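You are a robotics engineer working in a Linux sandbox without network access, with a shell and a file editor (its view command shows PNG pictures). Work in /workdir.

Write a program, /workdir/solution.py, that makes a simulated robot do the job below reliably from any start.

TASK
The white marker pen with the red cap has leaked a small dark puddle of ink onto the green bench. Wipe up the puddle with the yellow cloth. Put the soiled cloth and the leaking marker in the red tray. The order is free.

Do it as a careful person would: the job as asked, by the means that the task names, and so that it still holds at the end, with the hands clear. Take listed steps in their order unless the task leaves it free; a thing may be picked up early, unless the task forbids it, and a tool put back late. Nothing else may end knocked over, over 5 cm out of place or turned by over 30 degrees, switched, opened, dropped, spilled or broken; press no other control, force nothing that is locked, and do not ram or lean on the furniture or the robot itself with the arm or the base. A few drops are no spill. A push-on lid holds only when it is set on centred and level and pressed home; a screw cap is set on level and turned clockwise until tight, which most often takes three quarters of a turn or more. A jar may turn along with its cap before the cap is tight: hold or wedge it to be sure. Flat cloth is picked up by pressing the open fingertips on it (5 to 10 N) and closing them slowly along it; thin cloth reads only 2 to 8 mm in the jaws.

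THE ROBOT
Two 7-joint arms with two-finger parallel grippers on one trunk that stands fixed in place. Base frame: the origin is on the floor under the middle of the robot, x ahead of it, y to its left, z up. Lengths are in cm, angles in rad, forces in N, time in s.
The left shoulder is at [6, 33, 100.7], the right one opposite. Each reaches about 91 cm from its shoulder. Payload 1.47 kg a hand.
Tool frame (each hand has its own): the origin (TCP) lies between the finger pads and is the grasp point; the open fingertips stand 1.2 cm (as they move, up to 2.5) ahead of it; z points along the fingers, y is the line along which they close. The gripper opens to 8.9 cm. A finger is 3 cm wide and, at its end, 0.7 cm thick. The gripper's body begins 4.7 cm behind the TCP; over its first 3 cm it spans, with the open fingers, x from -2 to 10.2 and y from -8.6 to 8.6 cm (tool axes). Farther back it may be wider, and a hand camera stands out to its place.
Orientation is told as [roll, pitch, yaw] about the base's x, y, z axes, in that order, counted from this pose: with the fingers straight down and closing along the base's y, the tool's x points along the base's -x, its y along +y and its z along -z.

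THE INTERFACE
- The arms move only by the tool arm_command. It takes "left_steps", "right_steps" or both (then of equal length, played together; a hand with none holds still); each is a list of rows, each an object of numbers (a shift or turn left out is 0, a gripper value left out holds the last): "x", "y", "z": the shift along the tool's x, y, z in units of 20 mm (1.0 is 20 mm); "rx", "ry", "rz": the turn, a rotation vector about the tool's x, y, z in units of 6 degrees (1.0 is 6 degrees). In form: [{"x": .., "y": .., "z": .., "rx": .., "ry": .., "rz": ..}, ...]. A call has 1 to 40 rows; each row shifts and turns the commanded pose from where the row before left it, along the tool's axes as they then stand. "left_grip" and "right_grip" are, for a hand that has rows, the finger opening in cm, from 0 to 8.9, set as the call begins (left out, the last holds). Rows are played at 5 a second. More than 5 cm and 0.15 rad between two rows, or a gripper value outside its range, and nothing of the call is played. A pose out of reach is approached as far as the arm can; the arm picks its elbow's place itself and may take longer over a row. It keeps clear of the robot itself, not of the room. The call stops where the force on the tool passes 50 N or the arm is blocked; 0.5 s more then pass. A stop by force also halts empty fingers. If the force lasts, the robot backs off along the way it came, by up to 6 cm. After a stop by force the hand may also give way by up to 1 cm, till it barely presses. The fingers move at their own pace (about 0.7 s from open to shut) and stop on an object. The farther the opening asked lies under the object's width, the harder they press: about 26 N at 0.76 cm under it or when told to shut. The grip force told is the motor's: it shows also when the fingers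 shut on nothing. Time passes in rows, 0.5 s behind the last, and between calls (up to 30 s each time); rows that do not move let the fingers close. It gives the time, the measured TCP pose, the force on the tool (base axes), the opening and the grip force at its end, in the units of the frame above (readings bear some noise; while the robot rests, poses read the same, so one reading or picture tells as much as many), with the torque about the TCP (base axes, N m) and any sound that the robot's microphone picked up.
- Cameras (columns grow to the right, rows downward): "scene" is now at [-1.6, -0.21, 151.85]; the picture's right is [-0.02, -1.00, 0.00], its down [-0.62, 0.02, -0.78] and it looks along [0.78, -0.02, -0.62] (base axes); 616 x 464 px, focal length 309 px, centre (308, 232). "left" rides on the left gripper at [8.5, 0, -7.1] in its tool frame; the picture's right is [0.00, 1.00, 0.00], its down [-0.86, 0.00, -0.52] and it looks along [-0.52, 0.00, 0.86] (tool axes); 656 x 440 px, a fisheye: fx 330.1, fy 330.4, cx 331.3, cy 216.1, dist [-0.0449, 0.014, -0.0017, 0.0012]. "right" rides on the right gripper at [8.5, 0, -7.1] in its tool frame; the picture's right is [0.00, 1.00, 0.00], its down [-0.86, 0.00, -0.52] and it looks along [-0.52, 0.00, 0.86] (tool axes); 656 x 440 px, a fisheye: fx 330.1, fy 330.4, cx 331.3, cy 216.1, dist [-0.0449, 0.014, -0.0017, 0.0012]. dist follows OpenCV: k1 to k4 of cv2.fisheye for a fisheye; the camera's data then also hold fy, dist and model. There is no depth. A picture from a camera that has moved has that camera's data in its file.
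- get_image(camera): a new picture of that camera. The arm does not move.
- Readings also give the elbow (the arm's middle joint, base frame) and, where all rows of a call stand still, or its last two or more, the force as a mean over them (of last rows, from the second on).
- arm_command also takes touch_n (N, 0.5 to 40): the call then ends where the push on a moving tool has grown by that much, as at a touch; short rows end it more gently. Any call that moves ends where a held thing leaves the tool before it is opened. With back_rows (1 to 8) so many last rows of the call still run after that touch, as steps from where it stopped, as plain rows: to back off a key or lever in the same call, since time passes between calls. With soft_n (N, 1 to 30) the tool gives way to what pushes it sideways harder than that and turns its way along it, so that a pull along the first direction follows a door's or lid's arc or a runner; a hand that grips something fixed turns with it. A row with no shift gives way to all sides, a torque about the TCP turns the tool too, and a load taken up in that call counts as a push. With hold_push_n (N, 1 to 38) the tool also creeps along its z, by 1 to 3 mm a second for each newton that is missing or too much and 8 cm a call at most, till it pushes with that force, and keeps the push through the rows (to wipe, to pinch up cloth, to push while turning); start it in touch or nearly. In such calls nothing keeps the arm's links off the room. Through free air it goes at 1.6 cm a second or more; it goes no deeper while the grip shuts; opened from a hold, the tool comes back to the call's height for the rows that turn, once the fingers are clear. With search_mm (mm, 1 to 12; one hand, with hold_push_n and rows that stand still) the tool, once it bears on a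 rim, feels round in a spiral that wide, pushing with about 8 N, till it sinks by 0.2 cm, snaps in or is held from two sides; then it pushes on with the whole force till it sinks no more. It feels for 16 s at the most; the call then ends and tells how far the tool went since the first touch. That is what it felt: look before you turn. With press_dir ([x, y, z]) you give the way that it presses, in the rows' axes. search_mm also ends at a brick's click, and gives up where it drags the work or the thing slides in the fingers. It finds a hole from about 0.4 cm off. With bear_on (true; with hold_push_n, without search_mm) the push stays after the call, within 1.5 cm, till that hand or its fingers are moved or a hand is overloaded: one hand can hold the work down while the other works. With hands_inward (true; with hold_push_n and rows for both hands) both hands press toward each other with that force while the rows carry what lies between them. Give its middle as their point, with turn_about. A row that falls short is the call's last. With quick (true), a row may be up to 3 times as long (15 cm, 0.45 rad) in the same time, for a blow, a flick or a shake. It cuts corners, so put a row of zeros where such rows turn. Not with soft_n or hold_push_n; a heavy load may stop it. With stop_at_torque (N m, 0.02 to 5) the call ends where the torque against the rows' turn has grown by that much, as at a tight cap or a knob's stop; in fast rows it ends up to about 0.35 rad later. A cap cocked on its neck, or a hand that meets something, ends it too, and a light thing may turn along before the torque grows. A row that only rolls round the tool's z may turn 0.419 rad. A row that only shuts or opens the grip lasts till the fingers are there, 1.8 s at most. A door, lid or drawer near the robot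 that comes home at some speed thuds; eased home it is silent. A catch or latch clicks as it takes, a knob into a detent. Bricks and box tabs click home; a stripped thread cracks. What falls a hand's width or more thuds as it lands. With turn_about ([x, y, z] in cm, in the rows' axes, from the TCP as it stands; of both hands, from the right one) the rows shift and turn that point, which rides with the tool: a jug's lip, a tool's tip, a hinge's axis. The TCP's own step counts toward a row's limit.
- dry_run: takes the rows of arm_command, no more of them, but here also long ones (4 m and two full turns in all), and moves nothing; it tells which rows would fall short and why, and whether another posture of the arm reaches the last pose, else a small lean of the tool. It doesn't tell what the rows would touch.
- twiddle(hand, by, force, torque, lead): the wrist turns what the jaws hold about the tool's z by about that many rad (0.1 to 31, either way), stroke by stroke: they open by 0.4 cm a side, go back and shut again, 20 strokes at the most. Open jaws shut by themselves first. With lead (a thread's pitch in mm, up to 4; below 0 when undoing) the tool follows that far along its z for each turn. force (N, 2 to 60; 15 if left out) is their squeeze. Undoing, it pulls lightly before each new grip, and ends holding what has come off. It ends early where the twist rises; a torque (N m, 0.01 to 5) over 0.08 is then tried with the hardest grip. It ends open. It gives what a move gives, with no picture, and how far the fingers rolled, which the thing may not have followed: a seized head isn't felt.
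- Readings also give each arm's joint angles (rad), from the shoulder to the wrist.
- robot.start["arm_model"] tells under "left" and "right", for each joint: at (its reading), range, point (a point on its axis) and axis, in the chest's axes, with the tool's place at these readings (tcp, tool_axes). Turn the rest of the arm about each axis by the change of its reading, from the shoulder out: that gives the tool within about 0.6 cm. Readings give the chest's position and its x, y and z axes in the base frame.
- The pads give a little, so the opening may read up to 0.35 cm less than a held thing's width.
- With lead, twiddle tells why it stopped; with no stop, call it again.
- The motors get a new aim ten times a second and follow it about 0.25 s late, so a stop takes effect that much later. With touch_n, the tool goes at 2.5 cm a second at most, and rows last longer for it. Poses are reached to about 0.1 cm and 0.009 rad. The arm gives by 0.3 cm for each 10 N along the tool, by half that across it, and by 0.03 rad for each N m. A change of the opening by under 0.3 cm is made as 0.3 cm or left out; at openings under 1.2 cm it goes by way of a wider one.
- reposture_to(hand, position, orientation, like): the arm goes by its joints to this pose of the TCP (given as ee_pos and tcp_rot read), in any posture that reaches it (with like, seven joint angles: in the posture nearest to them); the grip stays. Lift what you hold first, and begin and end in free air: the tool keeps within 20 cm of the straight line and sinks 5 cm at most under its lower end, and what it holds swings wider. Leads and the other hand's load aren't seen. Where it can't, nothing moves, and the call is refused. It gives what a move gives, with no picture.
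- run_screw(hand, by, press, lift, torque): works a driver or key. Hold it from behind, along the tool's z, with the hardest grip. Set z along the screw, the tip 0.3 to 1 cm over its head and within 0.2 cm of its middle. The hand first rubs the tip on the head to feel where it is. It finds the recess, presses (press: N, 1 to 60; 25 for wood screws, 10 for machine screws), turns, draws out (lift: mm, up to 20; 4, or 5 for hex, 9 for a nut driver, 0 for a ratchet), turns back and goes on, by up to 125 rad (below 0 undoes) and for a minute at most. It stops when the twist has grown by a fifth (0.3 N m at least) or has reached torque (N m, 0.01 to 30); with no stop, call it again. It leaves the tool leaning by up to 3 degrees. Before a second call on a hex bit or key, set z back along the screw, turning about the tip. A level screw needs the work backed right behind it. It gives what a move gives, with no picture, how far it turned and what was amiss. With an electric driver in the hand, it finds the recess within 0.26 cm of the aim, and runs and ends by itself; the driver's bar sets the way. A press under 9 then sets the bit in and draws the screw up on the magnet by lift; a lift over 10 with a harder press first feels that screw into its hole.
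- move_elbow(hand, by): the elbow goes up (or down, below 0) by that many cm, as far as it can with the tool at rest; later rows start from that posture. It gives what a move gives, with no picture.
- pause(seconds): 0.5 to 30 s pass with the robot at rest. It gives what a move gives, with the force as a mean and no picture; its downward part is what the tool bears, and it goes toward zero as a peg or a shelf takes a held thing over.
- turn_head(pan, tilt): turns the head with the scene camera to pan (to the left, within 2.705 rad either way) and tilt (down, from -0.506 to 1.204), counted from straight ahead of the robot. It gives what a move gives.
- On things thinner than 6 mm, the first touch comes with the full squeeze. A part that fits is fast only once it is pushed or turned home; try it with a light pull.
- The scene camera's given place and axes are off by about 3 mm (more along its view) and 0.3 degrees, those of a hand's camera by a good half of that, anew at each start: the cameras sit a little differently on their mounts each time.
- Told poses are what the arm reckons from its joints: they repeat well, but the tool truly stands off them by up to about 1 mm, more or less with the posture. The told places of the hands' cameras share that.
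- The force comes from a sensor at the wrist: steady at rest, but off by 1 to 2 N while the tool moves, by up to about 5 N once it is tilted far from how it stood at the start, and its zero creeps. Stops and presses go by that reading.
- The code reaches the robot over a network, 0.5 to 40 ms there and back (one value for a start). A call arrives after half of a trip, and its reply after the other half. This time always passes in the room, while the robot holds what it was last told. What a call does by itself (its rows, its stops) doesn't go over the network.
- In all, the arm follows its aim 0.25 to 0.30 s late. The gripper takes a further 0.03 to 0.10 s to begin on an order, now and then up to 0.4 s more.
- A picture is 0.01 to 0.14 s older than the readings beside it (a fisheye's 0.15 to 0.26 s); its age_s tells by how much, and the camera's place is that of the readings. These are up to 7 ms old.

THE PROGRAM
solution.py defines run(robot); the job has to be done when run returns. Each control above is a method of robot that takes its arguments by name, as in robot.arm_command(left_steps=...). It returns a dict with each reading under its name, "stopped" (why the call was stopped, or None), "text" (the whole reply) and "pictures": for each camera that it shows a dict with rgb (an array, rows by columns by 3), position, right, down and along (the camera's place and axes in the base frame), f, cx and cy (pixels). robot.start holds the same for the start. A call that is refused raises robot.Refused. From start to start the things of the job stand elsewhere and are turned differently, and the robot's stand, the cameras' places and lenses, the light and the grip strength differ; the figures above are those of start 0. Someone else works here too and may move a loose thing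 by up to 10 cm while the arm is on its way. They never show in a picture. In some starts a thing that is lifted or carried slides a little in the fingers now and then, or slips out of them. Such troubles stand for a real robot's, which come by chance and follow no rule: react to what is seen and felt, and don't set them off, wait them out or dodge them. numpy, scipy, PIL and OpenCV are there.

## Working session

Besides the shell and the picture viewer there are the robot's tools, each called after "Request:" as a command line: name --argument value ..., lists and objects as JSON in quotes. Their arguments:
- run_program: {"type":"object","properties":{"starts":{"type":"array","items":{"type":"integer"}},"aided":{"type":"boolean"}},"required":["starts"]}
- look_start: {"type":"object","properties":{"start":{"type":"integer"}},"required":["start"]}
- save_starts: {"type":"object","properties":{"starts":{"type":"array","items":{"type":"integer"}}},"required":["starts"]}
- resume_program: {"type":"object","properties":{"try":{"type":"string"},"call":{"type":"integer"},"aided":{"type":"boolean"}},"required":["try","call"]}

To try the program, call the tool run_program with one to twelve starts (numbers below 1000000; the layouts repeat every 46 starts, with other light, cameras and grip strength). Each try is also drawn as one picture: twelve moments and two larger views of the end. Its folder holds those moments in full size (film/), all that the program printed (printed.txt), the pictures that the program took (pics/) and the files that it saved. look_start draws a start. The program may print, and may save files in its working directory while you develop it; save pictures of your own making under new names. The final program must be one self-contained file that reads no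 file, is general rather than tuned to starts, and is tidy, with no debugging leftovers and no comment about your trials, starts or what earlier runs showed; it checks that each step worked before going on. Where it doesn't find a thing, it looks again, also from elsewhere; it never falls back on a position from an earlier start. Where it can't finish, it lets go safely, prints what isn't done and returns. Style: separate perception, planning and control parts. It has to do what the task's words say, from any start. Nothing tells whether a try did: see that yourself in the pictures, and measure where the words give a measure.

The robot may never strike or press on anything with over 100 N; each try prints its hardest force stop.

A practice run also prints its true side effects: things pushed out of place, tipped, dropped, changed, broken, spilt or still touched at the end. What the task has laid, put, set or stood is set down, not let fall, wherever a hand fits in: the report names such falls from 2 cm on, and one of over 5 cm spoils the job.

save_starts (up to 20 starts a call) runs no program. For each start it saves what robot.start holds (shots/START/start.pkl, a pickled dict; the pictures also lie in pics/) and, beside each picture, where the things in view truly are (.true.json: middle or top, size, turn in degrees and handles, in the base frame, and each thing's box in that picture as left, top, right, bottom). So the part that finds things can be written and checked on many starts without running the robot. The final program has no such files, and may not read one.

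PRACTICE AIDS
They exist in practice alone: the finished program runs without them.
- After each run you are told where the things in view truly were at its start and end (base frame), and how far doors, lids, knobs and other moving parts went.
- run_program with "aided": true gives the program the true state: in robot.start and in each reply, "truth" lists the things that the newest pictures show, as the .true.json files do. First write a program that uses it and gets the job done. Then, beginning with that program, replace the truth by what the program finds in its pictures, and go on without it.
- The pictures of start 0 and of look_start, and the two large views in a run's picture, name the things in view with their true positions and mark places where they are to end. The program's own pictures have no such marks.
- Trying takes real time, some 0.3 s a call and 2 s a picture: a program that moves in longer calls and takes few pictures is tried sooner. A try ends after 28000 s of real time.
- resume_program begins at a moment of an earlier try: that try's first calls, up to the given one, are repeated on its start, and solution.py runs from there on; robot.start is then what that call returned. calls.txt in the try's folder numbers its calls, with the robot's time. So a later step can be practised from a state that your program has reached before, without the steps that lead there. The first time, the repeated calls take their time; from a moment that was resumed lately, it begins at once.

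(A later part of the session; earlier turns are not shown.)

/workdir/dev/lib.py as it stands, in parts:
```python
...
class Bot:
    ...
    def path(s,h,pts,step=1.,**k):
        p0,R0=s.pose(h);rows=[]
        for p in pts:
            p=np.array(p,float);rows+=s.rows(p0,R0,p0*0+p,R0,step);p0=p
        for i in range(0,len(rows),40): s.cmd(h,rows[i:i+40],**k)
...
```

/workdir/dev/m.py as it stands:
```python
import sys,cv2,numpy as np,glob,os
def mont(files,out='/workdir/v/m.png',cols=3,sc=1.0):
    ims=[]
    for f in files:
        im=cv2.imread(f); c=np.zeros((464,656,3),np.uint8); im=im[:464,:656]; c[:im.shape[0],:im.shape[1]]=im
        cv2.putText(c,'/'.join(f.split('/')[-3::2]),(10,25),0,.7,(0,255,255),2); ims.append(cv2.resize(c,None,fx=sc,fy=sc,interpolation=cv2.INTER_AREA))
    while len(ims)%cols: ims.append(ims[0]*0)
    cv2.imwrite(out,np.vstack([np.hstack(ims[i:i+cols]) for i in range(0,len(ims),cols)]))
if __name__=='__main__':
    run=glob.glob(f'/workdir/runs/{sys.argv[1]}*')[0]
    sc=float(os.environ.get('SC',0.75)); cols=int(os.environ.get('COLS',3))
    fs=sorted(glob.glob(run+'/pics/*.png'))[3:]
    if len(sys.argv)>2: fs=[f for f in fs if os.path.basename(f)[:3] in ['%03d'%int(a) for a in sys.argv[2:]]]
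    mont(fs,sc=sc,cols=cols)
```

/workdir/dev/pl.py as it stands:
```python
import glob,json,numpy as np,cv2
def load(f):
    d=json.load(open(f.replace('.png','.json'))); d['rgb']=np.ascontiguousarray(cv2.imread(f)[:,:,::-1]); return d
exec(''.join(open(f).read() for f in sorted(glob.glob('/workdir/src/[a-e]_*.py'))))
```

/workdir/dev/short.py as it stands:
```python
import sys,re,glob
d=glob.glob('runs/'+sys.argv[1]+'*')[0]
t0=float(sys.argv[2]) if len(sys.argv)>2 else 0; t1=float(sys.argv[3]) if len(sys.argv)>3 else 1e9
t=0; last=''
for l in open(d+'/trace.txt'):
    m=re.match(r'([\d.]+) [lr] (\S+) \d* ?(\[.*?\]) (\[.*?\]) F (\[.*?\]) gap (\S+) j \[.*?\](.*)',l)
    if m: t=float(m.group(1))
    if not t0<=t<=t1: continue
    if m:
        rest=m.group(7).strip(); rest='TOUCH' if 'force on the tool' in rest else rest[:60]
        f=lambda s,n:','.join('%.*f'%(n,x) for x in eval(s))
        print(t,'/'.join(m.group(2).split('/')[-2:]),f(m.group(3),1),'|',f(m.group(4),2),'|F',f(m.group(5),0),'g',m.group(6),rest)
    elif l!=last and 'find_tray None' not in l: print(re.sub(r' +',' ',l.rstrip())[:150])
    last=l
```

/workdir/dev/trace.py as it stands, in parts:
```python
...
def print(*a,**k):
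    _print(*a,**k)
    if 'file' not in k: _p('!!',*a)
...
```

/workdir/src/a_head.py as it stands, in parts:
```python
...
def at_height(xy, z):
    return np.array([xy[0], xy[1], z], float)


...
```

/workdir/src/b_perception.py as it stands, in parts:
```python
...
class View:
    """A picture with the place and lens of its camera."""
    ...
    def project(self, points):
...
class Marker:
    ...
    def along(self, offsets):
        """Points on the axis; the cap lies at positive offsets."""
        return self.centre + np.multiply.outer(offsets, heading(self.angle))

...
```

Request:
run_program --starts '[47,93,1]'

```text
start 47: the program ran to its end; ended at 141 s after 77 calls; force stops 0; side effects: none; picture: runs/022_start47/film.png
truly, at the start (base frame, cm): 
truly, at the end (base frame, cm): 
done

start 93: the program ran to its end; ended at 367 s after 249 calls; force stops 0; side effects: none; picture: runs/022_start93/film.png
truly, at the start (base frame, cm): cleaning cloth middle [56.8, 19.8, 76.1], its own corners [[46.7, 27.8, 76.1], [48.7, 10.2, 76.1], [66.3, 12.0, 76.1], [64.4, 29.6, 76.1]], 100% lying open; reject tray middle [70.0, -17.0, 78.7], turned 0.0 degrees; marker pen middle [64.4, -34.5, 76.9], turned -173.0 degrees; lamp bracket middle [57.2, -45.6, 84.6], turned 112.0 degrees; lamp bracket middle [58.2, -48.1, 90.0], turned 85.0 degrees; lamp bracket middle [59.6, -45.7, 87.4], turned -99.0 degrees; lamp bracket middle [55.4, -49.9, 89.6], turned 83.0 degrees; lamp bracket middle [55.6, -46.2, 83.1], turned -26.0 degrees; lamp bracket middle [55.5, -48.9, 84.1], turned -45.0 degrees; lamp bracket middle [60.8, -46.9, 84.1], turned 6.0 degrees; lamp bracket middle [67.6, -43.4, 87.5], turned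 -123.0 degrees; lamp bracket middle [62.5, -44.6, 81.4], turned 176.0 degrees; lamp bracket middle [56.5, -53.4, 86.0], turned -24.0 degrees; lamp bracket middle [58.3, -46.5, 79.9], turned 26.0 degrees; lamp bracket middle [55.4, -53.8, 85.3], turned -117.0 degrees; lamp bracket middle [64.3, -47.5, 84.7], turned -33.0 degrees
truly, at the end (base frame, cm): 
stow_marker: the marker is no longer where it was
stow_marker: the marker is no longer where it was
stow_marker: the marker is no longer where it was
stow_marker: the marker is no longer where it was
stow_marker: the marker is no longer where it was
stow_marker: the marker is no longer where it was
stow_marker: the marker is no longer where it was
stow_marker: the marker is no longer where it was
use_and_stow_cloth: the cloth is no longer where it was
use_and_stow_cloth: the cloth is no longer where it was
use_and_stow_cloth: the cloth is no longer where it was
use_and_stow_cloth: the cloth is no longer where it was
use_and_stow_cloth: the cloth is no longer where it was
use_and_stow_cloth: the cloth is no longer where it was
use_and_stow_cloth: the cloth is no longer where it was
use_and_stow_cloth: the cloth is no longer where it was
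not done: putting the cloth in the tray, putting the marker in the tray, wiping up the puddle

start 1: the program ran to its end; ended at 155 s after 86 calls; force stops 0; side effects: none; picture: runs/022_start1/film.png
truly, at the start (base frame, cm): cleaning cloth middle [56.8, 19.8, 76.1], its own corners [[46.7, 27.8, 76.1], [48.7, 10.2, 76.1], [66.3, 12.0, 76.1], [64.4, 29.6, 76.1]], 100% lying open; reject tray middle [70.0, -17.0, 78.7], turned 0.0 degrees; marker pen middle [64.4, -34.5, 76.9], turned -173.0 degrees; lamp bracket middle [57.2, -45.6, 84.6], turned 112.0 degrees; lamp bracket middle [58.2, -48.1, 90.0], turned 85.0 degrees; lamp bracket middle [55.4, -49.9, 89.6], turned 83.0 degrees; lamp bracket middle [59.6, -45.7, 87.4], turned -99.0 degrees; lamp bracket middle [55.6, -46.2, 83.1], turned -26.0 degrees; lamp bracket middle [55.5, -48.9, 84.1], turned -45.0 degrees; lamp bracket middle [60.8, -46.9, 84.1], turned 6.0 degrees; lamp bracket middle [56.5, -53.4, 86.0], turned -24.0 degrees; lamp bracket middle [62.5, -44.6, 81.4], turned 176.0 degrees; lamp bracket middle [67.6, -43.4, 87.5], turned -123.0 degrees; lamp bracket middle [58.3, -46.5, 79.9], turned 26.0 degrees; lamp bracket middle [55.4, -53.8, 85.3], turned -117.0 degrees; lamp bracket middle [57.1, -48.1, 77.8], turned -88.0 degrees
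truly, at the end (base frame, cm): 
stow_marker: the right hand missed the marker
done
```

```bash
cd /workdir && python3 dev/short.py 022_start93 0 70 | cut -c1-190 | head -70; ls runs/022_start93/pics | head -30 | grep png
```

```text
 > find_bench_height 76.0
 > find_tray [ 70.09 -16.94] -1.0
5.4 travel/move 26.0,60.9,108.7 | 0.00,-0.00,1.45 |F -0,0,0 g 8.89 
6.3 unwind/move 44.0,-24.4,108.8 | 0.00,0.00,-0.00 |F 0,-0,-0 g 8.89 
8.5 r reposture_to [50.01, -25.05, 108.67] [0.002, 0.0, -0.318] [0.297, -0.106, -0.112, 1.815, -0.009, 1.431, -2.637] None
9.9 travel/move 54.5,-20.8,99.9 | 0.00,0.00,-0.32 |F 0,0,0 g 8.89 
 > plan_free_spot [ 51. -22.5]
10.9 travel/move 50.9,-22.5,97.0 | 0.00,0.00,-0.28 |F -0,-0,0 g 2.96 
12.4 travel/move 51.1,-22.5,82.5 | -0.00,-0.00,-0.27 |F 0,0,0 g 2.96 
16.0 feel_bench/feel 51.0,-22.5,78.5 | -0.00,-0.00,-0.27 |F 0,-0,0 g 2.96 TOUCH
17.0 feel_bench/feel 51.0,-22.4,78.5 | -0.00,-0.00,-0.27 |F 0,-0,0 g 2.96 TOUCH
 > find_marker None
 > find_marker [ 65.42 -34.66] -176.5
 > find_cloth None
 > find_cloth [56.68 19.87] area 335.000
 > find_cloth [56.9 20.29] area 340.000
 > find_tray [ 69.96 -17.02] -1.0
19.8 travel/move 51.0,-22.5,97.1 | 0.00,0.00,-0.27 |F 0,0,0 g 2.96 
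21.5 travel/move 65.5,-34.7,100.0 | 0.00,0.01,-0.53 |F 0,0,0 g 8.89 
 > find_marker None
23.2 travel/move 53.9,-25.0,99.8 | -0.01,-0.01,-0.53 |F 0,-0,0 g 8.89 
23.9 travel/move 54.0,-25.1,100.1 | 0.00,-0.00,-0.53 |F 0,0,-0 g 8.89 
 > find_marker None
26.7 travel/move 53.8,-3.0,100.1 | 0.00,0.01,-0.53 |F 0,0,-0 g 8.89 
 > find_marker None
28.6 travel/move 52.6,15.5,99.9 | 0.07,-0.02,-0.53 |F 0,-0,-0 g 8.89 
 > find_marker None
31.4 travel/move 69.1,-17.2,100.0 | 0.03,-0.03,-0.53 |F -0,0,0 g 8.89 
 > find_marker None
35.6 travel/move 25.8,-60.8,108.7 | 0.00,0.00,-1.45 |F -1,0,-0 g 8.89 
 > find_marker [ 65.26 -34.11] -174.8
 > find_tray [ 69.96 -17.02] -1.0
39.0 r reposture_to [50.03, -24.91, 108.72] [-0.005, 0.0, -0.314] [0.267, -0.103, -0.079, 1.808, -0.012, 1.436, -2.635] None
41.4 travel/move 65.2,-34.2,100.0 | 0.01,-0.00,-0.33 |F 0,0,-0 g 8.89 
 > find_marker None
!! stow_marker: the marker is no longer where it was
 > find_marker None
43.1 travel/move 53.8,-25.0,100.0 | -0.01,0.00,-0.33 |F 0,0,-0 g 8.89 
 > find_marker None
45.1 travel/move 54.0,-3.1,100.2 | 0.00,-0.00,-0.33 |F 0,-0,0 g 8.89 
 > find_marker None
46.9 travel/move 52.5,15.7,100.0 | 0.07,-0.03,-0.32 |F 0,0,0 g 8.89 
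 > find_marker None
49.9 travel/move 68.9,-17.3,99.9 | 0.02,-0.04,-0.33 |F 0,0,-0 g 8.89 
 > find_marker None
54.1 travel/move 26.0,-61.0,108.8 | 0.00,-0.00,-1.45 |F 0,0,-1 g 8.89 
 > find_marker [ 65.28 -34.11] -174.5
 > find_tray [ 69.96 -17.02] -1.0
57.3 r reposture_to [50.03, -24.78, 108.69] [-0.004, -0.002, -0.314] [0.3, -0.105, -0.108, 1.812, -0.016, 1.435, -2.63] None
59.7 travel/move 65.1,-34.4,100.1 | 0.00,0.00,-0.33 |F -0,0,-0 g 8.89 
61.2 travel/move 65.4,-34.1,99.9 | 0.00,0.00,-0.32 |F -0,-0,-0 g 8.89 
 > find_marker None
!! stow_marker: the marker is no longer where it was
 > find_marker None
63.1 travel/move 53.8,-25.0,100.0 | 0.00,0.00,-0.32 |F 0,-0,0 g 8.89 
 > find_marker None
65.2 travel/move 54.0,-3.0,100.2 | 0.00,-0.00,-0.32 |F -0,0,-0 g 8.89 
 > find_marker None
66.9 travel/move 52.6,15.5,100.0 | 0.07,-0.03,-0.32 |F 0,0,-0 g 8.89 
 > find_marker None
000_left.png
000_right.png
000_scene.png
006_right.png
016_right.png
019_right.png
022_right.png
024_right.png
026_right.png
030_scene.png
033_right.png
034_right.png
037_right.png
039_right.png
041_right.png
```

View /workdir/runs/022_start93/film.png

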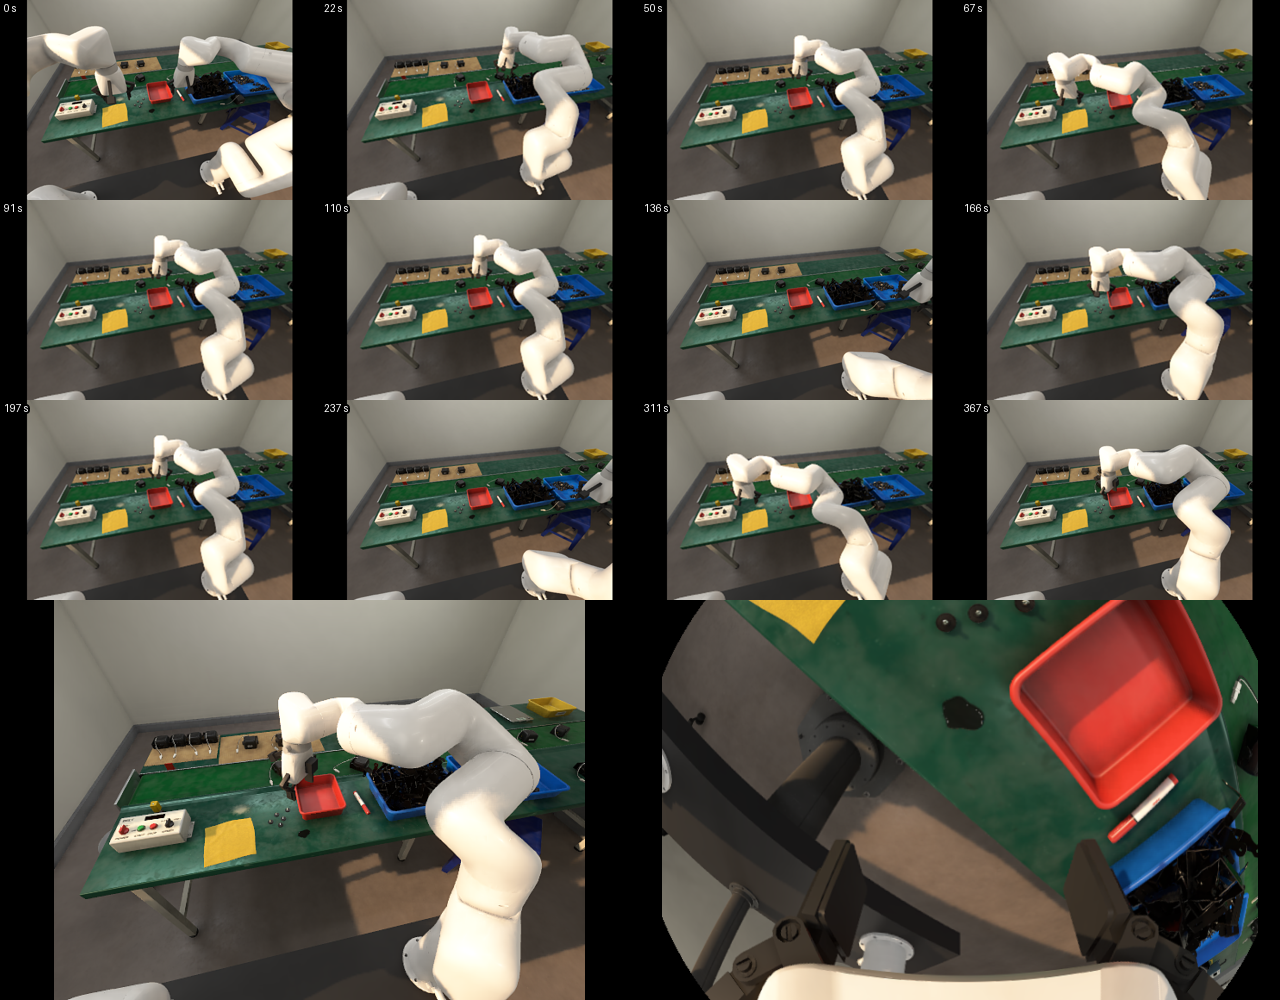

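```bash
cd /workdir && SC=1 COLS=2 python3 dev/m.py 022_start93 000 019 024
```

```text
(no output)
```

View /workdir/v/m.png

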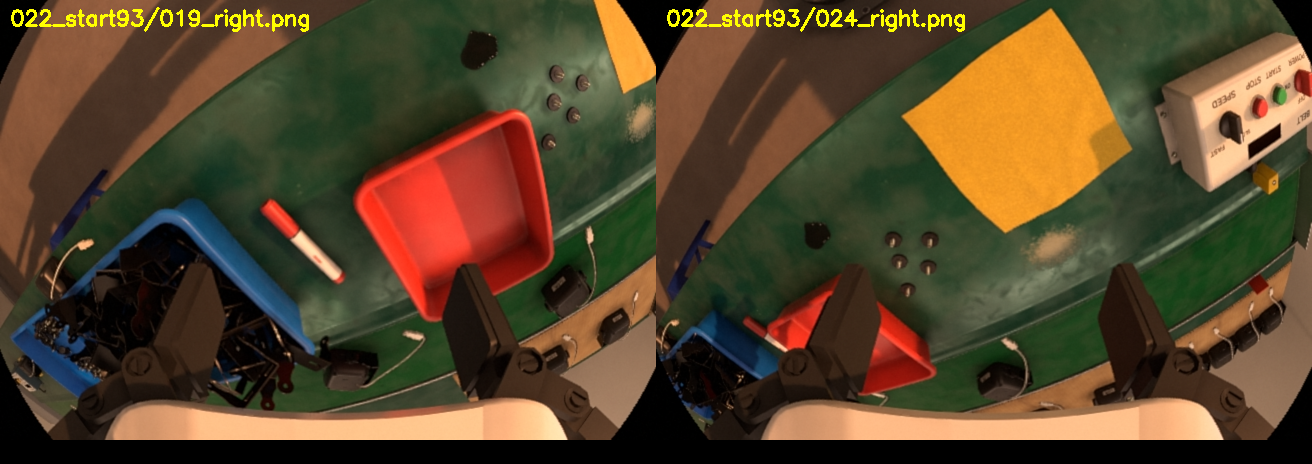

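Request:
save_starts --starts '[93,92,94,95,96,97,98,99,100,101,102,103,104,105,106,107,108,109,110,111]'

```text
shots/93: start.pkl, pics/000_scene.true.json, pics/000_right.true.json, pics/000_left.true.json
shots/92: start.pkl, pics/000_scene.true.json, pics/000_right.true.json, pics/000_left.true.json
shots/94: start.pkl, pics/000_scene.true.json, pics/000_right.true.json, pics/000_left.true.json
shots/95: start.pkl, pics/000_scene.true.json, pics/000_right.true.json, pics/000_left.true.json
shots/96: start.pkl, pics/000_scene.true.json, pics/000_right.true.json, pics/000_left.true.json
shots/97: start.pkl, pics/000_scene.true.json, pics/000_right.true.json, pics/000_left.true.json
shots/98: start.pkl, 
shots/99: start.pkl, 
shots/100: start.pkl, pics/000_scene.true.json, pics/000_right.true.json, pics/000_left.true.json
shots/101: start.pkl, 
shots/102: start.pkl, pics/000_scene.true.json, pics/000_right.true.json, pics/000_left.true.json
shots/103: start.pkl, pics/000_scene.true.json, pics/000_right.true.json, pics/000_left.true.json
shots/104: start.pkl, pics/000_scene.true.json, pics/000_right.true.json, pics/000_left.true.json
shots/105: start.pkl, 
shots/106: start.pkl, pics/000_scene.true.json, pics/000_right.true.json, pics/000_left.true.json
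shots/107: start.pkl, 
shots/108: start.pkl, pics/000_scene.true.json, pics/000_right.true.json, pics/000_left.true.json
shots/109: start.pkl, pics/000_scene.true.json, pics/000_right.true.json, pics/000_left.true.json
shots/110: start.pkl, pics/000_scene.true.json, pics/000_right.true.json, pics/000_left.true.json
shots/111: start.pkl, pics/000_scene.true.json, pics/000_right.true.json, pics/000_left.true.json
```

Request:
save_starts --starts '[112,113,114,115,116,117,118,119,120,121,122,123,124,125,138,139,140,141,142,143]'

```text
shots/112: start.pkl, pics/000_scene.true.json, pics/000_right.true.json, pics/000_left.true.json
shots/113: start.pkl, 
shots/114: start.pkl, pics/000_scene.true.json, pics/000_right.true.json, pics/000_left.true.json
shots/115: start.pkl, pics/000_scene.true.json, pics/000_right.true.json, pics/000_left.true.json
shots/116: start.pkl, pics/000_scene.true.json, pics/000_right.true.json, pics/000_left.true.json
shots/117: start.pkl, 
shots/118: start.pkl, pics/000_scene.true.json, pics/000_right.true.json, pics/000_left.true.json
shots/119: start.pkl, pics/000_scene.true.json, pics/000_right.true.json, pics/000_left.true.json
shots/120: start.pkl, pics/000_scene.true.json, pics/000_right.true.json, pics/000_left.true.json
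shots/121: start.pkl, pics/000_scene.true.json, pics/000_right.true.json, pics/000_left.true.json
shots/122: start.pkl, pics/000_scene.true.json, pics/000_right.true.json, pics/000_left.true.json
shots/123: start.pkl, pics/000_scene.true.json, pics/000_right.true.json, pics/000_left.true.json
shots/124: start.pkl, 
shots/125: start.pkl, pics/000_scene.true.json, pics/000_right.true.json, pics/000_left.true.json
shots/138: start.pkl, 
shots/139: start.pkl, 
shots/140: start.pkl, pics/000_scene.true.json, pics/000_right.true.json, pics/000_left.true.json
shots/141: start.pkl, pics/000_scene.true.json, pics/000_right.true.json, pics/000_left.true.json
shots/142: start.pkl, 
shots/143: start.pkl, pics/000_scene.true.json, pics/000_right.true.json, pics/000_left.true.json
```

Request:
save_starts --starts '[144,145,146,147,148,149,150,151,152,153,154,155,156,157,158,159,160,161,162,163]'

```text
shots/144: start.pkl, 
shots/145: start.pkl, pics/000_scene.true.json, pics/000_right.true.json, pics/000_left.true.json
shots/146: start.pkl, pics/000_scene.true.json, pics/000_right.true.json, pics/000_left.true.json
shots/147: start.pkl, pics/000_scene.true.json, pics/000_right.true.json, pics/000_left.true.json
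shots/148: start.pkl, pics/000_scene.true.json, pics/000_right.true.json, pics/000_left.true.json
shots/149: start.pkl, pics/000_scene.true.json, pics/000_right.true.json, pics/000_left.true.json
shots/150: start.pkl, pics/000_scene.true.json, pics/000_right.true.json, pics/000_left.true.json
shots/151: start.pkl, 
shots/152: start.pkl, 
shots/153: start.pkl, 
shots/154: start.pkl, pics/000_scene.true.json, pics/000_right.true.json, pics/000_left.true.json
shots/155: start.pkl, 
shots/156: start.pkl, pics/000_scene.true.json, pics/000_right.true.json, pics/000_left.true.json
shots/157: start.pkl, pics/000_scene.true.json, pics/000_right.true.json, pics/000_left.true.json
shots/158: start.pkl, pics/000_scene.true.json, pics/000_right.true.json, pics/000_left.true.json
shots/159: start.pkl, pics/000_scene.true.json, pics/000_right.true.json, pics/000_left.true.json
shots/160: start.pkl, 
shots/161: start.pkl, 
shots/162: start.pkl, pics/000_scene.true.json, pics/000_right.true.json, pics/000_left.true.json
shots/163: start.pkl, pics/000_scene.true.json, pics/000_right.true.json, pics/000_left.true.json
```

```bash
cd /workdir; ls shots | sort -n | tr '\n' ' '; cat shots/93/pics/*right.true.json | head -c 1500
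```

```text
0 1 2 3 4 5 6 7 8 9 10 11 12 13 14 15 16 17 18 19 20 21 22 23 24 25 26 27 28 29 30 31 32 33 92 93 94 95 96 97 98 99 100 101 102 103 104 105 106 107 108 109 110 111 112 113 114 115 116 117 118 119 120 121 122 123 124 125 138 139 140 141 142 143 144 145 146 147 148 149 150 151 152 153 154 155 156 157 158 159 160 161 162 163 {"time_s": 0.0, "things": [{"name": "cleaning cloth", "centre": [56.8, 19.8, 76.1], "corners": [[66.3, 12.0, 76.1], [64.4, 29.6, 76.1], [46.7, 27.8, 76.1], [48.7, 10.2, 76.1]], "top_z": 76.2, "own_corners": [[46.7, 27.8, 76.1], [48.7, 10.2, 76.1], [66.3, 12.0, 76.1], [64.4, 29.6, 76.1]], "lies_open": 1.0, "box": [547, 153, 642, 267]}, {"name": "reject tray", "centre": [70.0, -17.0, 78.7], "size": [22.0, 19.0, 5.5], "yaw": 0.0, "tilt": 0, "foot_top_z": [76.0, 81.5], "box": [315, 241, 466, 364]}, {"name": "marker pen", "centre": [64.4, -34.5, 76.9], "size": [13.5, 2.0, 1.8], "yaw": -173.0, "tilt": 0, "foot_top_z": [76.0, 77.8], "box": [238, 226, 275, 308]}, {"name": "lamp bracket", "centre": [57.2, -45.6, 84.6], "size": [7.6, 2.9, 5.6], "yaw": 112.0, "tilt": 121, "foot_top_z": [79.8, 89.4], "box": [115, 223, 193, 306]}, {"name": "lamp bracket", "centre": [58.2, -48.1, 90.0], "size": [7.6, 2.9, 5.6], "yaw": 85.0, "tilt": 125, "foot_top_z": [86.7, 93.4], "box": [81, 266, 155, 334]}, {"name": "lamp bracket", "centre": [59.6, -45.7, 87.4], "size": [7.6, 2.9, 5.6], "yaw": -99.0, "tilt": 117, "foot_top_z": [84.0, 90.9], "box": [112, 263, 182, 327]}, {"name": "lamp bracket", "centre": [55.4, -49.9, 89.6], "size": [7.6, 2.9, 5.6], "yaw": 83.0, "tilt": 12, "foot_top_z": [86.2, 92.9], "box": [61, 239, 142, 309]}, {"name": "lamp bracket", "centre": [55.6, -46.2, 83.1], "size": [7.6, 2.9, 5.6], "yaw": -26.0, "tilt": 86, "foot_top_z": [79.0, 87.2], "box":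 [115, 213, 183, 287]}, {"name": "la
```

```bash
cd /workdir && ls shots/98 shots/98/pics; cat > dev/col.py <<'EOF'
import sys; sys.path.insert(0,'dev')
from pl import *
import pickle,os
def truth(s):
    things={}
    for k in range(0,30):
        for f in glob.glob(f'shots/{s%46+46*k}/pics/*.true.json'):
            for t in json.load(open(f))['things']: things[t['name']]=t
    return things
starts=sorted(int(d) for d in os.listdir('shots'))
def sample(v,pts):
    c,r=v.project(np.array(pts,float)[None]); ok=(c[0]>0)&(c[0]<v.rgb.shape[1]-1)&(r[0]>0)&(r[0]<v.rgb.shape[0]-1)
    if ok.mean()<0.5: return None
    return v.rgb[np.rint(r[0][ok]).astype(int),np.rint(c[0][ok]).astype(int)].astype(float)
if __name__=='__main__':
  rows=[]
  for s in starts:
    st=pickle.load(open(f'shots/{s}/start.pkl','rb')); T=truth(s)
    for cam in ('scene','left','right'):
        v=View(st['pictures'][cam]); v.rgb=cv2.GaussianBlur(np.ascontiguousarray(st['pictures'][cam]['rgb'],np.uint8),(0,0),0.7)
        out={}
        if cam!='scene': out['body']=np.median(v.rgb[418:438,150:500].reshape(-1,3),0)
        if 'cleaning cloth' in T:
            c=np.array(T['cleaning cloth']['centre']); p=sample(v,[c+(a,b,0) for a in range(-5,6) for b in range(-5,6)])
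            if p is not None: out['cloth']=np.median(p,0)
        if 'marker pen' in T:
            m=T['marker pen']; mk=Marker(np.array(m['centre'][:2]),np.radians(m['yaw']))
            p=sample(v,[at_height(q,77.2) for q in mk.along(np.linspace(-5,1,12))])
            if p is not None: out['barrel']=np.median(p,0)
        rows.append((s,cam,out))
  pickle.dump(rows,open('/tmp/col.pkl','wb'))
  f=lambda c:'%3d %.2f %.2f'%(c[1],c[0]/max(c[1],1),c[2]/max(c[1],1)) if c is not None else ' '*13
  for s,cam,o in sorted([r for r in rows if r[1]=='right'],key=lambda r:r[2]['body'][0]/r[2]['body'][2]):
    print('%4d'%s,cam,'| body',f(o.get('body')),'| barrel',f(o.get('barrel')),'| cloth',f(o.get('cloth')))
EOF
python3 dev/col.py
```

```text
shots/98:
pics
start.pkl

shots/98/pics:
000_left.json
000_left.png
000_right.json
000_right.png
000_scene.json
000_scene.png
 153 right | body  95 0.85 0.84 | barrel               | cloth              
  13 right | body 114 0.98 0.93 | barrel               | cloth              
 149 right | body 125 1.02 0.94 | barrel 218 1.00 0.92 | cloth 189 1.17 0.47
 121 right | body 112 1.02 0.94 | barrel 218 1.03 0.91 | cloth 175 1.18 0.42
 103 right | body 130 1.03 0.94 | barrel 245 1.02 0.92 | cloth 212 1.19 0.42
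  10 right | body 112 1.05 0.96 | barrel 219 1.01 0.92 | cloth 197 1.19 0.47
 120 right | body  99 0.97 0.88 | barrel 197 1.02 0.95 | cloth 202 1.17 0.49
 101 right | body 130 1.01 0.91 | barrel 211 1.04 0.93 | cloth 184 1.21 0.42
  30 right | body  97 1.02 0.92 | barrel 183 1.05 0.91 | cloth 187 1.17 0.42
  12 right | body 104 1.03 0.92 | barrel 200 1.08 0.87 | cloth 168 1.22 0.45
  20 right | body  90 0.97 0.87 | barrel 247 1.02 0.90 | cloth 178 1.22 0.42
  92 right | body 102 1.04 0.93 | barrel 144 1.00 1.00 | cloth 166 1.24 0.40
 108 right | body  92 1.04 0.93 | barrel 192 1.09 0.89 | cloth 153 1.25 0.41
   1 right | body 117 1.05 0.94 | barrel 252 1.01 0.93 | cloth 200 1.21 0.45
 150 right | body 123 1.02 0.90 | barrel 255 1.00 1.00 | cloth 236 1.08 0.50
 119 right | body 108 0.99 0.88 | barrel 189 0.97 1.01 | cloth 186 1.16 0.48
 145 right | body 103 1.04 0.92 | barrel 220 1.03 0.91 | cloth 178 1.22 0.42
  31 right | body 104 0.94 0.84 | barrel 254 1.00 1.00 | cloth 214 1.19 0.43
 146 right | body  89 0.99 0.88 | barrel 215 1.04 0.89 | cloth 186 1.18 0.44
 157 right | body 101 1.04 0.92 | barrel 216 1.04 0.93 | cloth 172 1.22 0.42
   9 right | body  99 1.04 0.92 | barrel 154 1.03 0.94 | cloth 172 1.22 0.42
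  98 right | body 105 1.06 0.93 | barrel               | cloth              
   5 right | body 122 1.06 0.93 | barrel 251 1.01 0.92 | cloth 193 1.21 0.43
  95 right | body 121 1.05 0.92 | barrel 201 1.05 0.99 | cloth 211 1.19 0.50
 140 right | body  99 1.03 0.90 | barrel 228 1.02 0.89 | cloth 182 1.18 0.46
 122 right | body 121 1.05 0.91 | barrel 169 1.06 0.89 | cloth 184 1.20 0.46
 118 right | body 104 1.04 0.89 | barrel 217 1.00 0.94 | cloth 185 1.21 0.43
  32 right | body 143 1.05 0.90 | barrel 250 1.01 0.94 | cloth              
 115 right | body 100 0.99 0.85 | barrel 229 1.05 0.92 | cloth 211 1.21 0.43
  11 right | body 131 1.07 0.92 | barrel 209 1.07 0.91 | cloth 193 1.22 0.45
 124 right | body 143 1.06 0.91 | barrel 215 1.04 0.95 | cloth 195 1.22 0.41
 160 right | body 122 1.02 0.87 | barrel 250 0.99 0.99 | cloth 197 1.15 0.45
 154 right | body 103 1.04 0.88 | barrel 224 1.06 0.91 | cloth 184 1.22 0.44
  96 right | body 101 1.05 0.89 | barrel 253 1.01 0.93 | cloth 187 1.25 0.40
  24 right | body 104 1.07 0.90 | barrel 210 1.04 0.92 | cloth 196 1.18 0.49
 100 right | body 105 0.99 0.84 | barrel 245 1.03 0.89 | cloth 219 1.16 0.43
   0 right | body  89 1.08 0.91 | barrel 134 1.07 0.96 | cloth 170 1.26 0.41
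 138 right | body 103 1.04 0.87 | barrel 182 1.00 0.98 | cloth 195 1.18 0.46
 139 right | body  96 0.94 0.79 | barrel 254 1.00 0.89 | cloth 208 1.23 0.42
  21 right | body  98 1.08 0.91 | barrel 246 1.03 0.91 | cloth 187 1.28 0.40
  94 right | body  89 0.98 0.82 | barrel 254 1.00 0.89 | cloth 190 1.27 0.42
   7 right | body 106 1.05 0.88 | barrel 211 1.07 0.91 | cloth 177 1.23 0.44
 162 right | body 102 1.08 0.90 | barrel 200 1.07 0.91 | cloth 170 1.24 0.45
   4 right | body 104 1.10 0.91 | barrel 207 1.06 0.92 | cloth 148 1.25 0.39
  16 right | body  91 1.05 0.88 | barrel 195 1.04 0.91 | cloth 159 1.21 0.43
 116 right | body 100 1.07 0.89 | barrel 247 1.01 0.92 | cloth 181 1.22 0.44
 147 right | body 104 1.07 0.88 | barrel 180 1.07 0.91 | cloth 174 1.25 0.42
  23 right | body  99 1.06 0.88 | barrel 209 1.05 0.93 | cloth 186 1.20 0.44
  26 right | body 109 1.06 0.88 | barrel 234 1.07 0.93 | cloth 201 1.23 0.42
 152 right | body 122 1.09 0.90 | barrel 198 1.09 0.89 | cloth 166 1.25 0.41
  27 right | body  93 1.05 0.87 | barrel 167 1.01 0.97 | cloth 171 1.23 0.43
 143 right | body  91 1.07 0.88 | barrel 226 1.02 0.92 | cloth 169 1.23 0.44
 104 right | body 114 1.06 0.87 | barrel 228 1.07 0.89 | cloth 196 1.21 0.46
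 102 right | body 115 1.09 0.89 | barrel 247 1.03 0.90 | cloth 200 1.25 0.44
 114 right | body 119 1.08 0.87 | barrel 254 1.00 0.96 | cloth 212 1.20 0.46
 144 right | body 124 1.10 0.90 | barrel               | cloth              
 161 right | body  85 1.05 0.85 | barrel 230 1.06 0.89 | cloth 178 1.22 0.43
  33 right | body 116 1.08 0.87 | barrel 237 1.06 0.88 | cloth 202 1.21 0.42
   3 right | body 105 1.08 0.87 | barrel 201 1.04 0.97 | cloth 195 1.22 0.44
   6 right | body 103 1.10 0.88 | barrel               | cloth              
 110 right | body 115 1.11 0.90 | barrel 224 1.09 0.90 | cloth 180 1.28 0.42
 125 right | body 106 1.05 0.84 | barrel 237 1.07 0.87 | cloth 193 1.23 0.41
 141 right | body 129 1.09 0.88 | barrel 212 1.07 0.90 | cloth 196 1.23 0.41
  18 right | body  80 1.06 0.85 | barrel 237 1.05 0.92 | cloth 173 1.27 0.43
 148 right | body  94 1.06 0.85 | barrel 205 1.09 0.87 | cloth 181 1.23 0.42
 151 right | body 113 1.08 0.86 | barrel               | cloth              
   2 right | body  79 1.06 0.85 | barrel 212 1.01 0.93 | cloth 158 1.22 0.42
 109 right | body  94 1.09 0.86 | barrel 239 1.06 0.91 | cloth 175 1.29 0.39
  14 right | body  90 1.08 0.86 | barrel 176 1.07 0.90 | cloth 174 1.22 0.45
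  19 right | body  92 1.04 0.83 | barrel 191 1.07 0.91 | cloth 155 1.21 0.42
 163 right | body 111 1.04 0.82 | barrel 198 1.01 0.94 | cloth 174 1.18 0.43
 123 right | body 116 1.10 0.87 | barrel 249 1.01 0.96 | cloth 212 1.20 0.41
  99 right | body 120 1.02 0.81 | barrel 250 1.01 0.91 | cloth 201 1.21 0.43
 156 right | body  99 1.08 0.85 | barrel 242 1.03 0.91 | cloth 194 1.22 0.47
 106 right | body 117 1.02 0.79 | barrel 225 1.05 0.90 | cloth 180 1.22 0.42
  22 right | body  99 1.10 0.86 | barrel 229 1.07 0.89 | cloth 177 1.25 0.42
  28 right | body 105 1.08 0.84 | barrel 189 1.06 0.91 | cloth 183 1.22 0.44
 158 right | body 145 1.10 0.86 | barrel 221 1.07 0.88 | cloth 195 1.25 0.42
  25 right | body 101 1.09 0.84 | barrel 231 1.08 0.90 | cloth 185 1.25 0.42
 105 right | body  88 1.12 0.86 | barrel               | cloth              
 159 right | body 114 1.08 0.82 | barrel 253 1.00 0.97 | cloth 211 1.20 0.44
 112 right | body 117 1.09 0.83 | barrel 254 1.00 0.94 | cloth 201 1.24 0.41
 142 right | body 126 1.02 0.77 | barrel 253 1.01 0.93 | cloth 187 1.24 0.41
 107 right | body  93 1.11 0.83 | barrel               | cloth              
  17 right | body  87 1.09 0.82 | barrel 216 1.03 0.92 | cloth 162 1.23 0.41
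 117 right | body 124 1.02 0.76 | barrel 238 1.05 0.87 | cloth 195 1.19 0.41
  29 right | body 100 1.10 0.82 | barrel 203 1.10 0.85 | cloth 174 1.25 0.43
 111 right | body 117 1.15 0.85 | barrel 204 1.10 0.87 | cloth 160 1.29 0.44
   8 right | body 105 1.12 0.82 | barrel 229 1.10 0.88 | cloth 197 1.25 0.46
 155 right | body  82 1.12 0.82 | barrel 184 1.10 0.89 | cloth 167 1.28 0.41
  97 right | body  89 1.15 0.83 | barrel 234 1.08 0.88 | cloth 179 1.31 0.39
 113 right | body  94 1.10 0.79 | barrel 209 1.02 0.89 | cloth 164 1.24 0.37
  15 right | body 106 1.12 0.80 | barrel               | cloth              
  93 right | body 105 1.35 0.77 | barrel 216 1.18 0.79 | cloth 171 1.49 0.37
```

```bash
cd /workdir && cat > dev/col2.py <<'EOF'
import pickle,numpy as np
rows=pickle.load(open('/tmp/col.pkl','rb'))
f=lambda c:'%3d %.2f %.2f'%(c[1],c[0]/max(c[1],1),c[2]/max(c[1],1)) if c is not None else ' '*13
for cam in ('left','scene','right'):
    r=[x for x in rows if x[1]==cam and 'cloth' in x[2] and x[2]['cloth'][2]<0.65*x[2]['cloth'][1]]
    print(cam,len(r))
    for name,key in (('R/G',lambda x:x[2]['cloth'][0]/x[2]['cloth'][1]),('B/G',lambda x:x[2]['cloth'][2]/x[2]['cloth'][1]),('G',lambda x:x[2]['cloth'][1])):
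        r.sort(key=key); print(' ',name)
        for s,c,o in r[:3]+r[-3:]: print('   %4d'%s,'| body',f(o.get('body')),'| barrel',f(o.get('barrel')),'| cloth',f(o.get('cloth')))
EOF
python3 dev/col2.py; python3 - <<'EOF'
import json
print(open('/workdir/shots/93/pics/000_right.json').read())
EOF
```

```text
left 84
  R/G
     29 | body 158 0.96 0.95 | barrel 229 0.98 0.92 | cloth 189 1.12 0.36
    160 | body 134 1.00 0.87 | barrel 187 0.95 0.96 | cloth 200 1.15 0.34
    110 | body 153 1.01 0.94 | barrel 254 0.99 0.98 | cloth 195 1.16 0.38
    109 | body 148 1.13 0.89 | barrel 227 1.08 0.90 | cloth 176 1.31 0.32
     22 | body 132 1.20 0.83 | barrel 228 1.09 0.88 | cloth 170 1.32 0.32
    159 | body 111 1.14 0.79 | barrel 212 1.09 0.90 | cloth 157 1.32 0.32
  B/G
    139 | body  94 1.17 0.70 | barrel 121 1.20 0.89 | cloth 165 1.28 0.30
     32 | body 114 1.04 0.92 | barrel 253 1.01 0.92 | cloth 175 1.25 0.30
     25 | body  63 1.08 0.81 | barrel 143 1.07 0.88 | cloth 112 1.28 0.30
      2 | body 112 1.14 0.75 | barrel 233 1.01 0.95 | cloth 182 1.21 0.38
    102 | body 105 1.07 0.77 | barrel 200 1.04 0.92 | cloth 163 1.23 0.39
     23 | body 146 1.12 0.86 | barrel 234 1.03 0.93 | cloth 201 1.23 0.39
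  G
     25 | body  63 1.08 0.81 | barrel 143 1.07 0.88 | cloth 112 1.28 0.30
      3 | body 103 1.18 0.87 | barrel 167 1.10 0.95 | cloth 144 1.28 0.32
     18 | body 119 1.02 0.88 | barrel 192 0.98 0.90 | cloth 148 1.18 0.33
    119 | body 131 1.11 0.80 | barrel 224 1.10 0.98 | cloth 210 1.21 0.33
     24 | body 141 1.10 0.72 | barrel 255 1.00 0.99 | cloth 212 1.20 0.37
     14 | body 164 1.05 0.92 | barrel 255 1.00 0.99 | cloth 220 1.16 0.33
scene 83
  R/G
    102 | body               | barrel 195 1.03 0.91 | cloth 111 1.11 0.52
    141 | body               | barrel 232 1.03 0.98 | cloth 229 1.11 0.35
     10 | body               | barrel 217 1.05 0.90 | cloth 123 1.11 0.57
    149 | body               | barrel 183 1.07 0.90 | cloth  87 1.30 0.54
    123 | body               | barrel 209 1.06 0.88 | cloth 175 1.30 0.33
    104 | body               | barrel 191 1.13 0.83 | cloth 184 1.32 0.35
  B/G
    124 | body               | barrel 138 1.06 0.93 | cloth 167 1.26 0.31
     32 | body               | barrel 197 1.04 0.94 | cloth 175 1.26 0.32
    147 | body               | barrel 217 1.04 0.89 | cloth 146 1.25 0.33
      5 | body               | barrel 217 1.01 0.91 | cloth  88 1.26 0.52
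    149 | body               | barrel 183 1.07 0.90 | cloth  87 1.30 0.54
     10 | body               | barrel 217 1.05 0.90 | cloth 123 1.11 0.57
  G
    149 | body               | barrel 183 1.07 0.90 | cloth  87 1.30 0.54
      5 | body               | barrel 217 1.01 0.91 | cloth  88 1.26 0.52
    102 | body               | barrel 195 1.03 0.91 | cloth 111 1.11 0.52
     17 | body               | barrel 248 1.00 0.99 | cloth 217 1.17 0.36
     95 | body               | barrel 227 1.02 0.95 | cloth 218 1.17 0.35
    141 | body               | barrel 232 1.03 0.98 | cloth 229 1.11 0.35
right 84
  R/G
    150 | body 123 1.02 0.90 | barrel 255 1.00 1.00 | cloth 236 1.08 0.50
    160 | body 122 1.02 0.87 | barrel 250 0.99 0.99 | cloth 197 1.15 0.45
    119 | body 108 0.99 0.88 | barrel 189 0.97 1.01 | cloth 186 1.16 0.48
    111 | body 117 1.15 0.85 | barrel 204 1.10 0.87 | cloth 160 1.29 0.44
     97 | body  89 1.15 0.83 | barrel 234 1.08 0.88 | cloth 179 1.31 0.39
     93 | body 105 1.35 0.77 | barrel 216 1.18 0.79 | cloth 171 1.49 0.37
  B/G
     93 | body 105 1.35 0.77 | barrel 216 1.18 0.79 | cloth 171 1.49 0.37
    113 | body  94 1.10 0.79 | barrel 209 1.02 0.89 | cloth 164 1.24 0.37
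      4 | body 104 1.10 0.91 | barrel 207 1.06 0.92 | cloth 148 1.25 0.39
     24 | body 104 1.07 0.90 | barrel 210 1.04 0.92 | cloth 196 1.18 0.49
     95 | body 121 1.05 0.92 | barrel 201 1.05 0.99 | cloth 211 1.19 0.50
    150 | body 123 1.02 0.90 | barrel 255 1.00 1.00 | cloth 236 1.08 0.50
  G
      4 | body 104 1.10 0.91 | barrel 207 1.06 0.92 | cloth 148 1.25 0.39
    108 | body  92 1.04 0.93 | barrel 192 1.09 0.89 | cloth 153 1.25 0.41
     19 | body  92 1.04 0.83 | barrel 191 1.07 0.91 | cloth 155 1.21 0.42
     31 | body 104 0.94 0.84 | barrel 254 1.00 1.00 | cloth 214 1.19 0.43
    100 | body 105 0.99 0.84 | barrel 245 1.03 0.89 | cloth 219 1.16 0.43
    150 | body 123 1.02 0.90 | barrel 255 1.00 1.00 | cloth 236 1.08 0.50
{"position": [35.62, -24.38, 110.42], "right": [0.0014, 1.0, 0.0006], "down": [0.8559, -0.0015, 0.5172], "along": [0.5172, -0.0002, -0.8559], "f": 330.1, "cx": 331.3, "cy": 216.1, "fy": 330.4, "dist": [-0.0449, 0.014, -0.0017, 0.0012], "model": "fisheye", "age_s": 0.216}
```

Request:
save_starts --starts '[184,185,186,187,188,189,190,191,192,193,194,195,196,197,198,199,200,201,202,203]'

```text
shots/184: start.pkl, pics/000_scene.true.json, pics/000_right.true.json, pics/000_left.true.json
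shots/185: start.pkl, pics/000_scene.true.json, pics/000_right.true.json, pics/000_left.true.json
shots/186: start.pkl, pics/000_scene.true.json, pics/000_right.true.json, pics/000_left.true.json
shots/187: start.pkl, 
shots/188: start.pkl, 
shots/189: start.pkl, pics/000_scene.true.json, pics/000_right.true.json, pics/000_left.true.json
shots/190: start.pkl, pics/000_scene.true.json, pics/000_right.true.json, pics/000_left.true.json
shots/191: start.pkl, pics/000_scene.true.json, pics/000_right.true.json, pics/000_left.true.json
shots/192: start.pkl, 
shots/193: start.pkl, pics/000_scene.true.json, pics/000_right.true.json, pics/000_left.true.json
shots/194: start.pkl, pics/000_scene.true.json, pics/000_right.true.json, pics/000_left.true.json
shots/195: start.pkl, pics/000_scene.true.json, pics/000_right.true.json, pics/000_left.true.json
shots/196: start.pkl, pics/000_scene.true.json, pics/000_right.true.json, pics/000_left.true.json
shots/197: start.pkl, pics/000_scene.true.json, pics/000_right.true.json, pics/000_left.true.json
shots/198: start.pkl, 
shots/199: start.pkl, pics/000_scene.true.json, pics/000_right.true.json, pics/000_left.true.json
shots/200: start.pkl, pics/000_scene.true.json, pics/000_right.true.json, pics/000_left.true.json
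shots/201: start.pkl, pics/000_scene.true.json, pics/000_right.true.json, pics/000_left.true.json
shots/202: start.pkl, 
shots/203: start.pkl, 
```

Request:
save_starts --starts '[230,231,232,233,234,235,236,237,238,239,240,241,242,243,244,245,246,247,248,249]'

```text
shots/230: start.pkl, pics/000_scene.true.json, pics/000_right.true.json, pics/000_left.true.json
shots/231: start.pkl, 
shots/232: start.pkl, pics/000_scene.true.json, pics/000_right.true.json, pics/000_left.true.json
shots/233: start.pkl, pics/000_scene.true.json, pics/000_right.true.json, pics/000_left.true.json
shots/234: start.pkl, 
shots/235: start.pkl, pics/000_scene.true.json, pics/000_right.true.json, pics/000_left.true.json
shots/236: start.pkl, pics/000_scene.true.json, pics/000_right.true.json, pics/000_left.true.json
shots/237: start.pkl, 
shots/238: start.pkl, pics/000_scene.true.json, pics/000_right.true.json, pics/000_left.true.json
shots/239: start.pkl, pics/000_scene.true.json, pics/000_right.true.json, pics/000_left.true.json
shots/240: start.pkl, 
shots/241: start.pkl, pics/000_scene.true.json, pics/000_right.true.json, pics/000_left.true.json
shots/242: start.pkl, pics/000_scene.true.json, pics/000_right.true.json, pics/000_left.true.json
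shots/243: start.pkl, 
shots/244: start.pkl, 
shots/245: start.pkl, 
shots/246: start.pkl, pics/000_scene.true.json, pics/000_right.true.json, pics/000_left.true.json
shots/247: start.pkl, pics/000_scene.true.json, pics/000_right.true.json, pics/000_left.true.json
shots/248: start.pkl, 
shots/249: start.pkl, 
```

Request:
save_starts --starts '[290,291,292,293,294,295,296,297,298,299,300,301,302,303,304,305,306,307,308,309]'

```text
shots/290: start.pkl, 
shots/291: start.pkl, pics/000_scene.true.json, pics/000_right.true.json, pics/000_left.true.json
shots/292: start.pkl, pics/000_scene.true.json, pics/000_right.true.json, pics/000_left.true.json
shots/293: start.pkl, 
shots/294: start.pkl, 
shots/295: start.pkl, pics/000_scene.true.json, pics/000_right.true.json, pics/000_left.true.json
shots/296: start.pkl, pics/000_scene.true.json, pics/000_right.true.json, pics/000_left.true.json
shots/297: start.pkl, pics/000_scene.true.json, pics/000_right.true.json, pics/000_left.true.json
shots/298: start.pkl, pics/000_scene.true.json, pics/000_right.true.json, pics/000_left.true.json
shots/299: start.pkl, pics/000_scene.true.json, pics/000_right.true.json, pics/000_left.true.json
shots/300: start.pkl, pics/000_scene.true.json, pics/000_right.true.json, pics/000_left.true.json
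shots/301: start.pkl, pics/000_scene.true.json, pics/000_right.true.json, pics/000_left.true.json
shots/302: start.pkl, pics/000_scene.true.json, pics/000_right.true.json, pics/000_left.true.json
shots/303: start.pkl, 
shots/304: start.pkl, pics/000_scene.true.json, pics/000_right.true.json, pics/000_left.true.json
shots/305: start.pkl, pics/000_scene.true.json, pics/000_right.true.json, pics/000_left.true.json
shots/306: start.pkl, pics/000_scene.true.json, pics/000_right.true.json, pics/000_left.true.json
shots/307: start.pkl, 
shots/308: start.pkl, 
shots/309: start.pkl, pics/000_scene.true.json, pics/000_right.true.json, pics/000_left.true.json
```

Request:
save_starts --starts '[336,337,338,339,340,341,342,343,344,345,346,347,348,349,350,351,352,353,354,355]'

```text
shots/336: start.pkl, pics/000_scene.true.json, pics/000_right.true.json, pics/000_left.true.json
shots/337: start.pkl, pics/000_scene.true.json, pics/000_right.true.json, pics/000_left.true.json
shots/338: start.pkl, pics/000_scene.true.json, pics/000_right.true.json, pics/000_left.true.json
shots/339: start.pkl, pics/000_scene.true.json, pics/000_right.true.json, pics/000_left.true.json
shots/340: start.pkl, pics/000_scene.true.json, pics/000_right.true.json, pics/000_left.true.json
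shots/341: start.pkl, pics/000_scene.true.json, pics/000_right.true.json, pics/000_left.true.json
shots/342: start.pkl, pics/000_scene.true.json, pics/000_right.true.json, pics/000_left.true.json
shots/343: start.pkl, 
shots/344: start.pkl, pics/000_scene.true.json, pics/000_right.true.json, pics/000_left.true.json
shots/345: start.pkl, pics/000_scene.true.json, pics/000_right.true.json, pics/000_left.true.json
shots/346: start.pkl, pics/000_scene.true.json, pics/000_right.true.json, pics/000_left.true.json
shots/347: start.pkl, 
shots/348: start.pkl, pics/000_scene.true.json, pics/000_right.true.json, pics/000_left.true.json
shots/349: start.pkl, 
shots/350: start.pkl, 
shots/351: start.pkl, pics/000_scene.true.json, pics/000_right.true.json, pics/000_left.true.json
shots/352: start.pkl, pics/000_scene.true.json, pics/000_right.true.json, pics/000_left.true.json
shots/353: start.pkl, pics/000_scene.true.json, pics/000_right.true.json, pics/000_left.true.json
shots/354: start.pkl, pics/000_scene.true.json, pics/000_right.true.json, pics/000_left.true.json
shots/355: start.pkl, pics/000_scene.true.json, pics/000_right.true.json, pics/000_left.true.json
```

Request:
save_starts --starts '[46000,46001,46002,46003,46004,46005,46006,46007,46008,46009,46010,46011,46012,46013,46014,46015,46016,46017,46018,46019]'

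```text
shots/46000: start.pkl, pics/000_scene.true.json, pics/000_right.true.json, pics/000_left.true.json
shots/46001: start.pkl, pics/000_scene.true.json, pics/000_right.true.json, pics/000_left.true.json
shots/46002: start.pkl, pics/000_scene.true.json, pics/000_right.true.json, pics/000_left.true.json
shots/46003: start.pkl, 
shots/46004: start.pkl, pics/000_scene.true.json, pics/000_right.true.json, pics/000_left.true.json
shots/46005: start.pkl, pics/000_scene.true.json, pics/000_right.true.json, pics/000_left.true.json
shots/46006: start.pkl, pics/000_scene.true.json, pics/000_right.true.json, pics/000_left.true.json
shots/46007: start.pkl, pics/000_scene.true.json, pics/000_right.true.json, pics/000_left.true.json
shots/46008: start.pkl, pics/000_scene.true.json, pics/000_right.true.json, pics/000_left.true.json
shots/46009: start.pkl, 
shots/46010: start.pkl, pics/000_scene.true.json, pics/000_right.true.json, pics/000_left.true.json
shots/46011: start.pkl, pics/000_scene.true.json, pics/000_right.true.json, pics/000_left.true.json
shots/46012: start.pkl, pics/000_scene.true.json, pics/000_right.true.json, pics/000_left.true.json
shots/46013: start.pkl, 
shots/46014: start.pkl, 
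shots/46015: start.pkl, pics/000_scene.true.json, pics/000_right.true.json, pics/000_left.true.json
shots/46016: start.pkl, pics/000_scene.true.json, pics/000_right.true.json, pics/000_left.true.json
shots/46017: start.pkl, pics/000_scene.true.json, pics/000_right.true.json, pics/000_left.true.json
shots/46018: start.pkl, pics/000_scene.true.json, pics/000_right.true.json, pics/000_left.true.json
shots/46019: start.pkl, pics/000_scene.true.json, pics/000_right.true.json, pics/000_left.true.json
```

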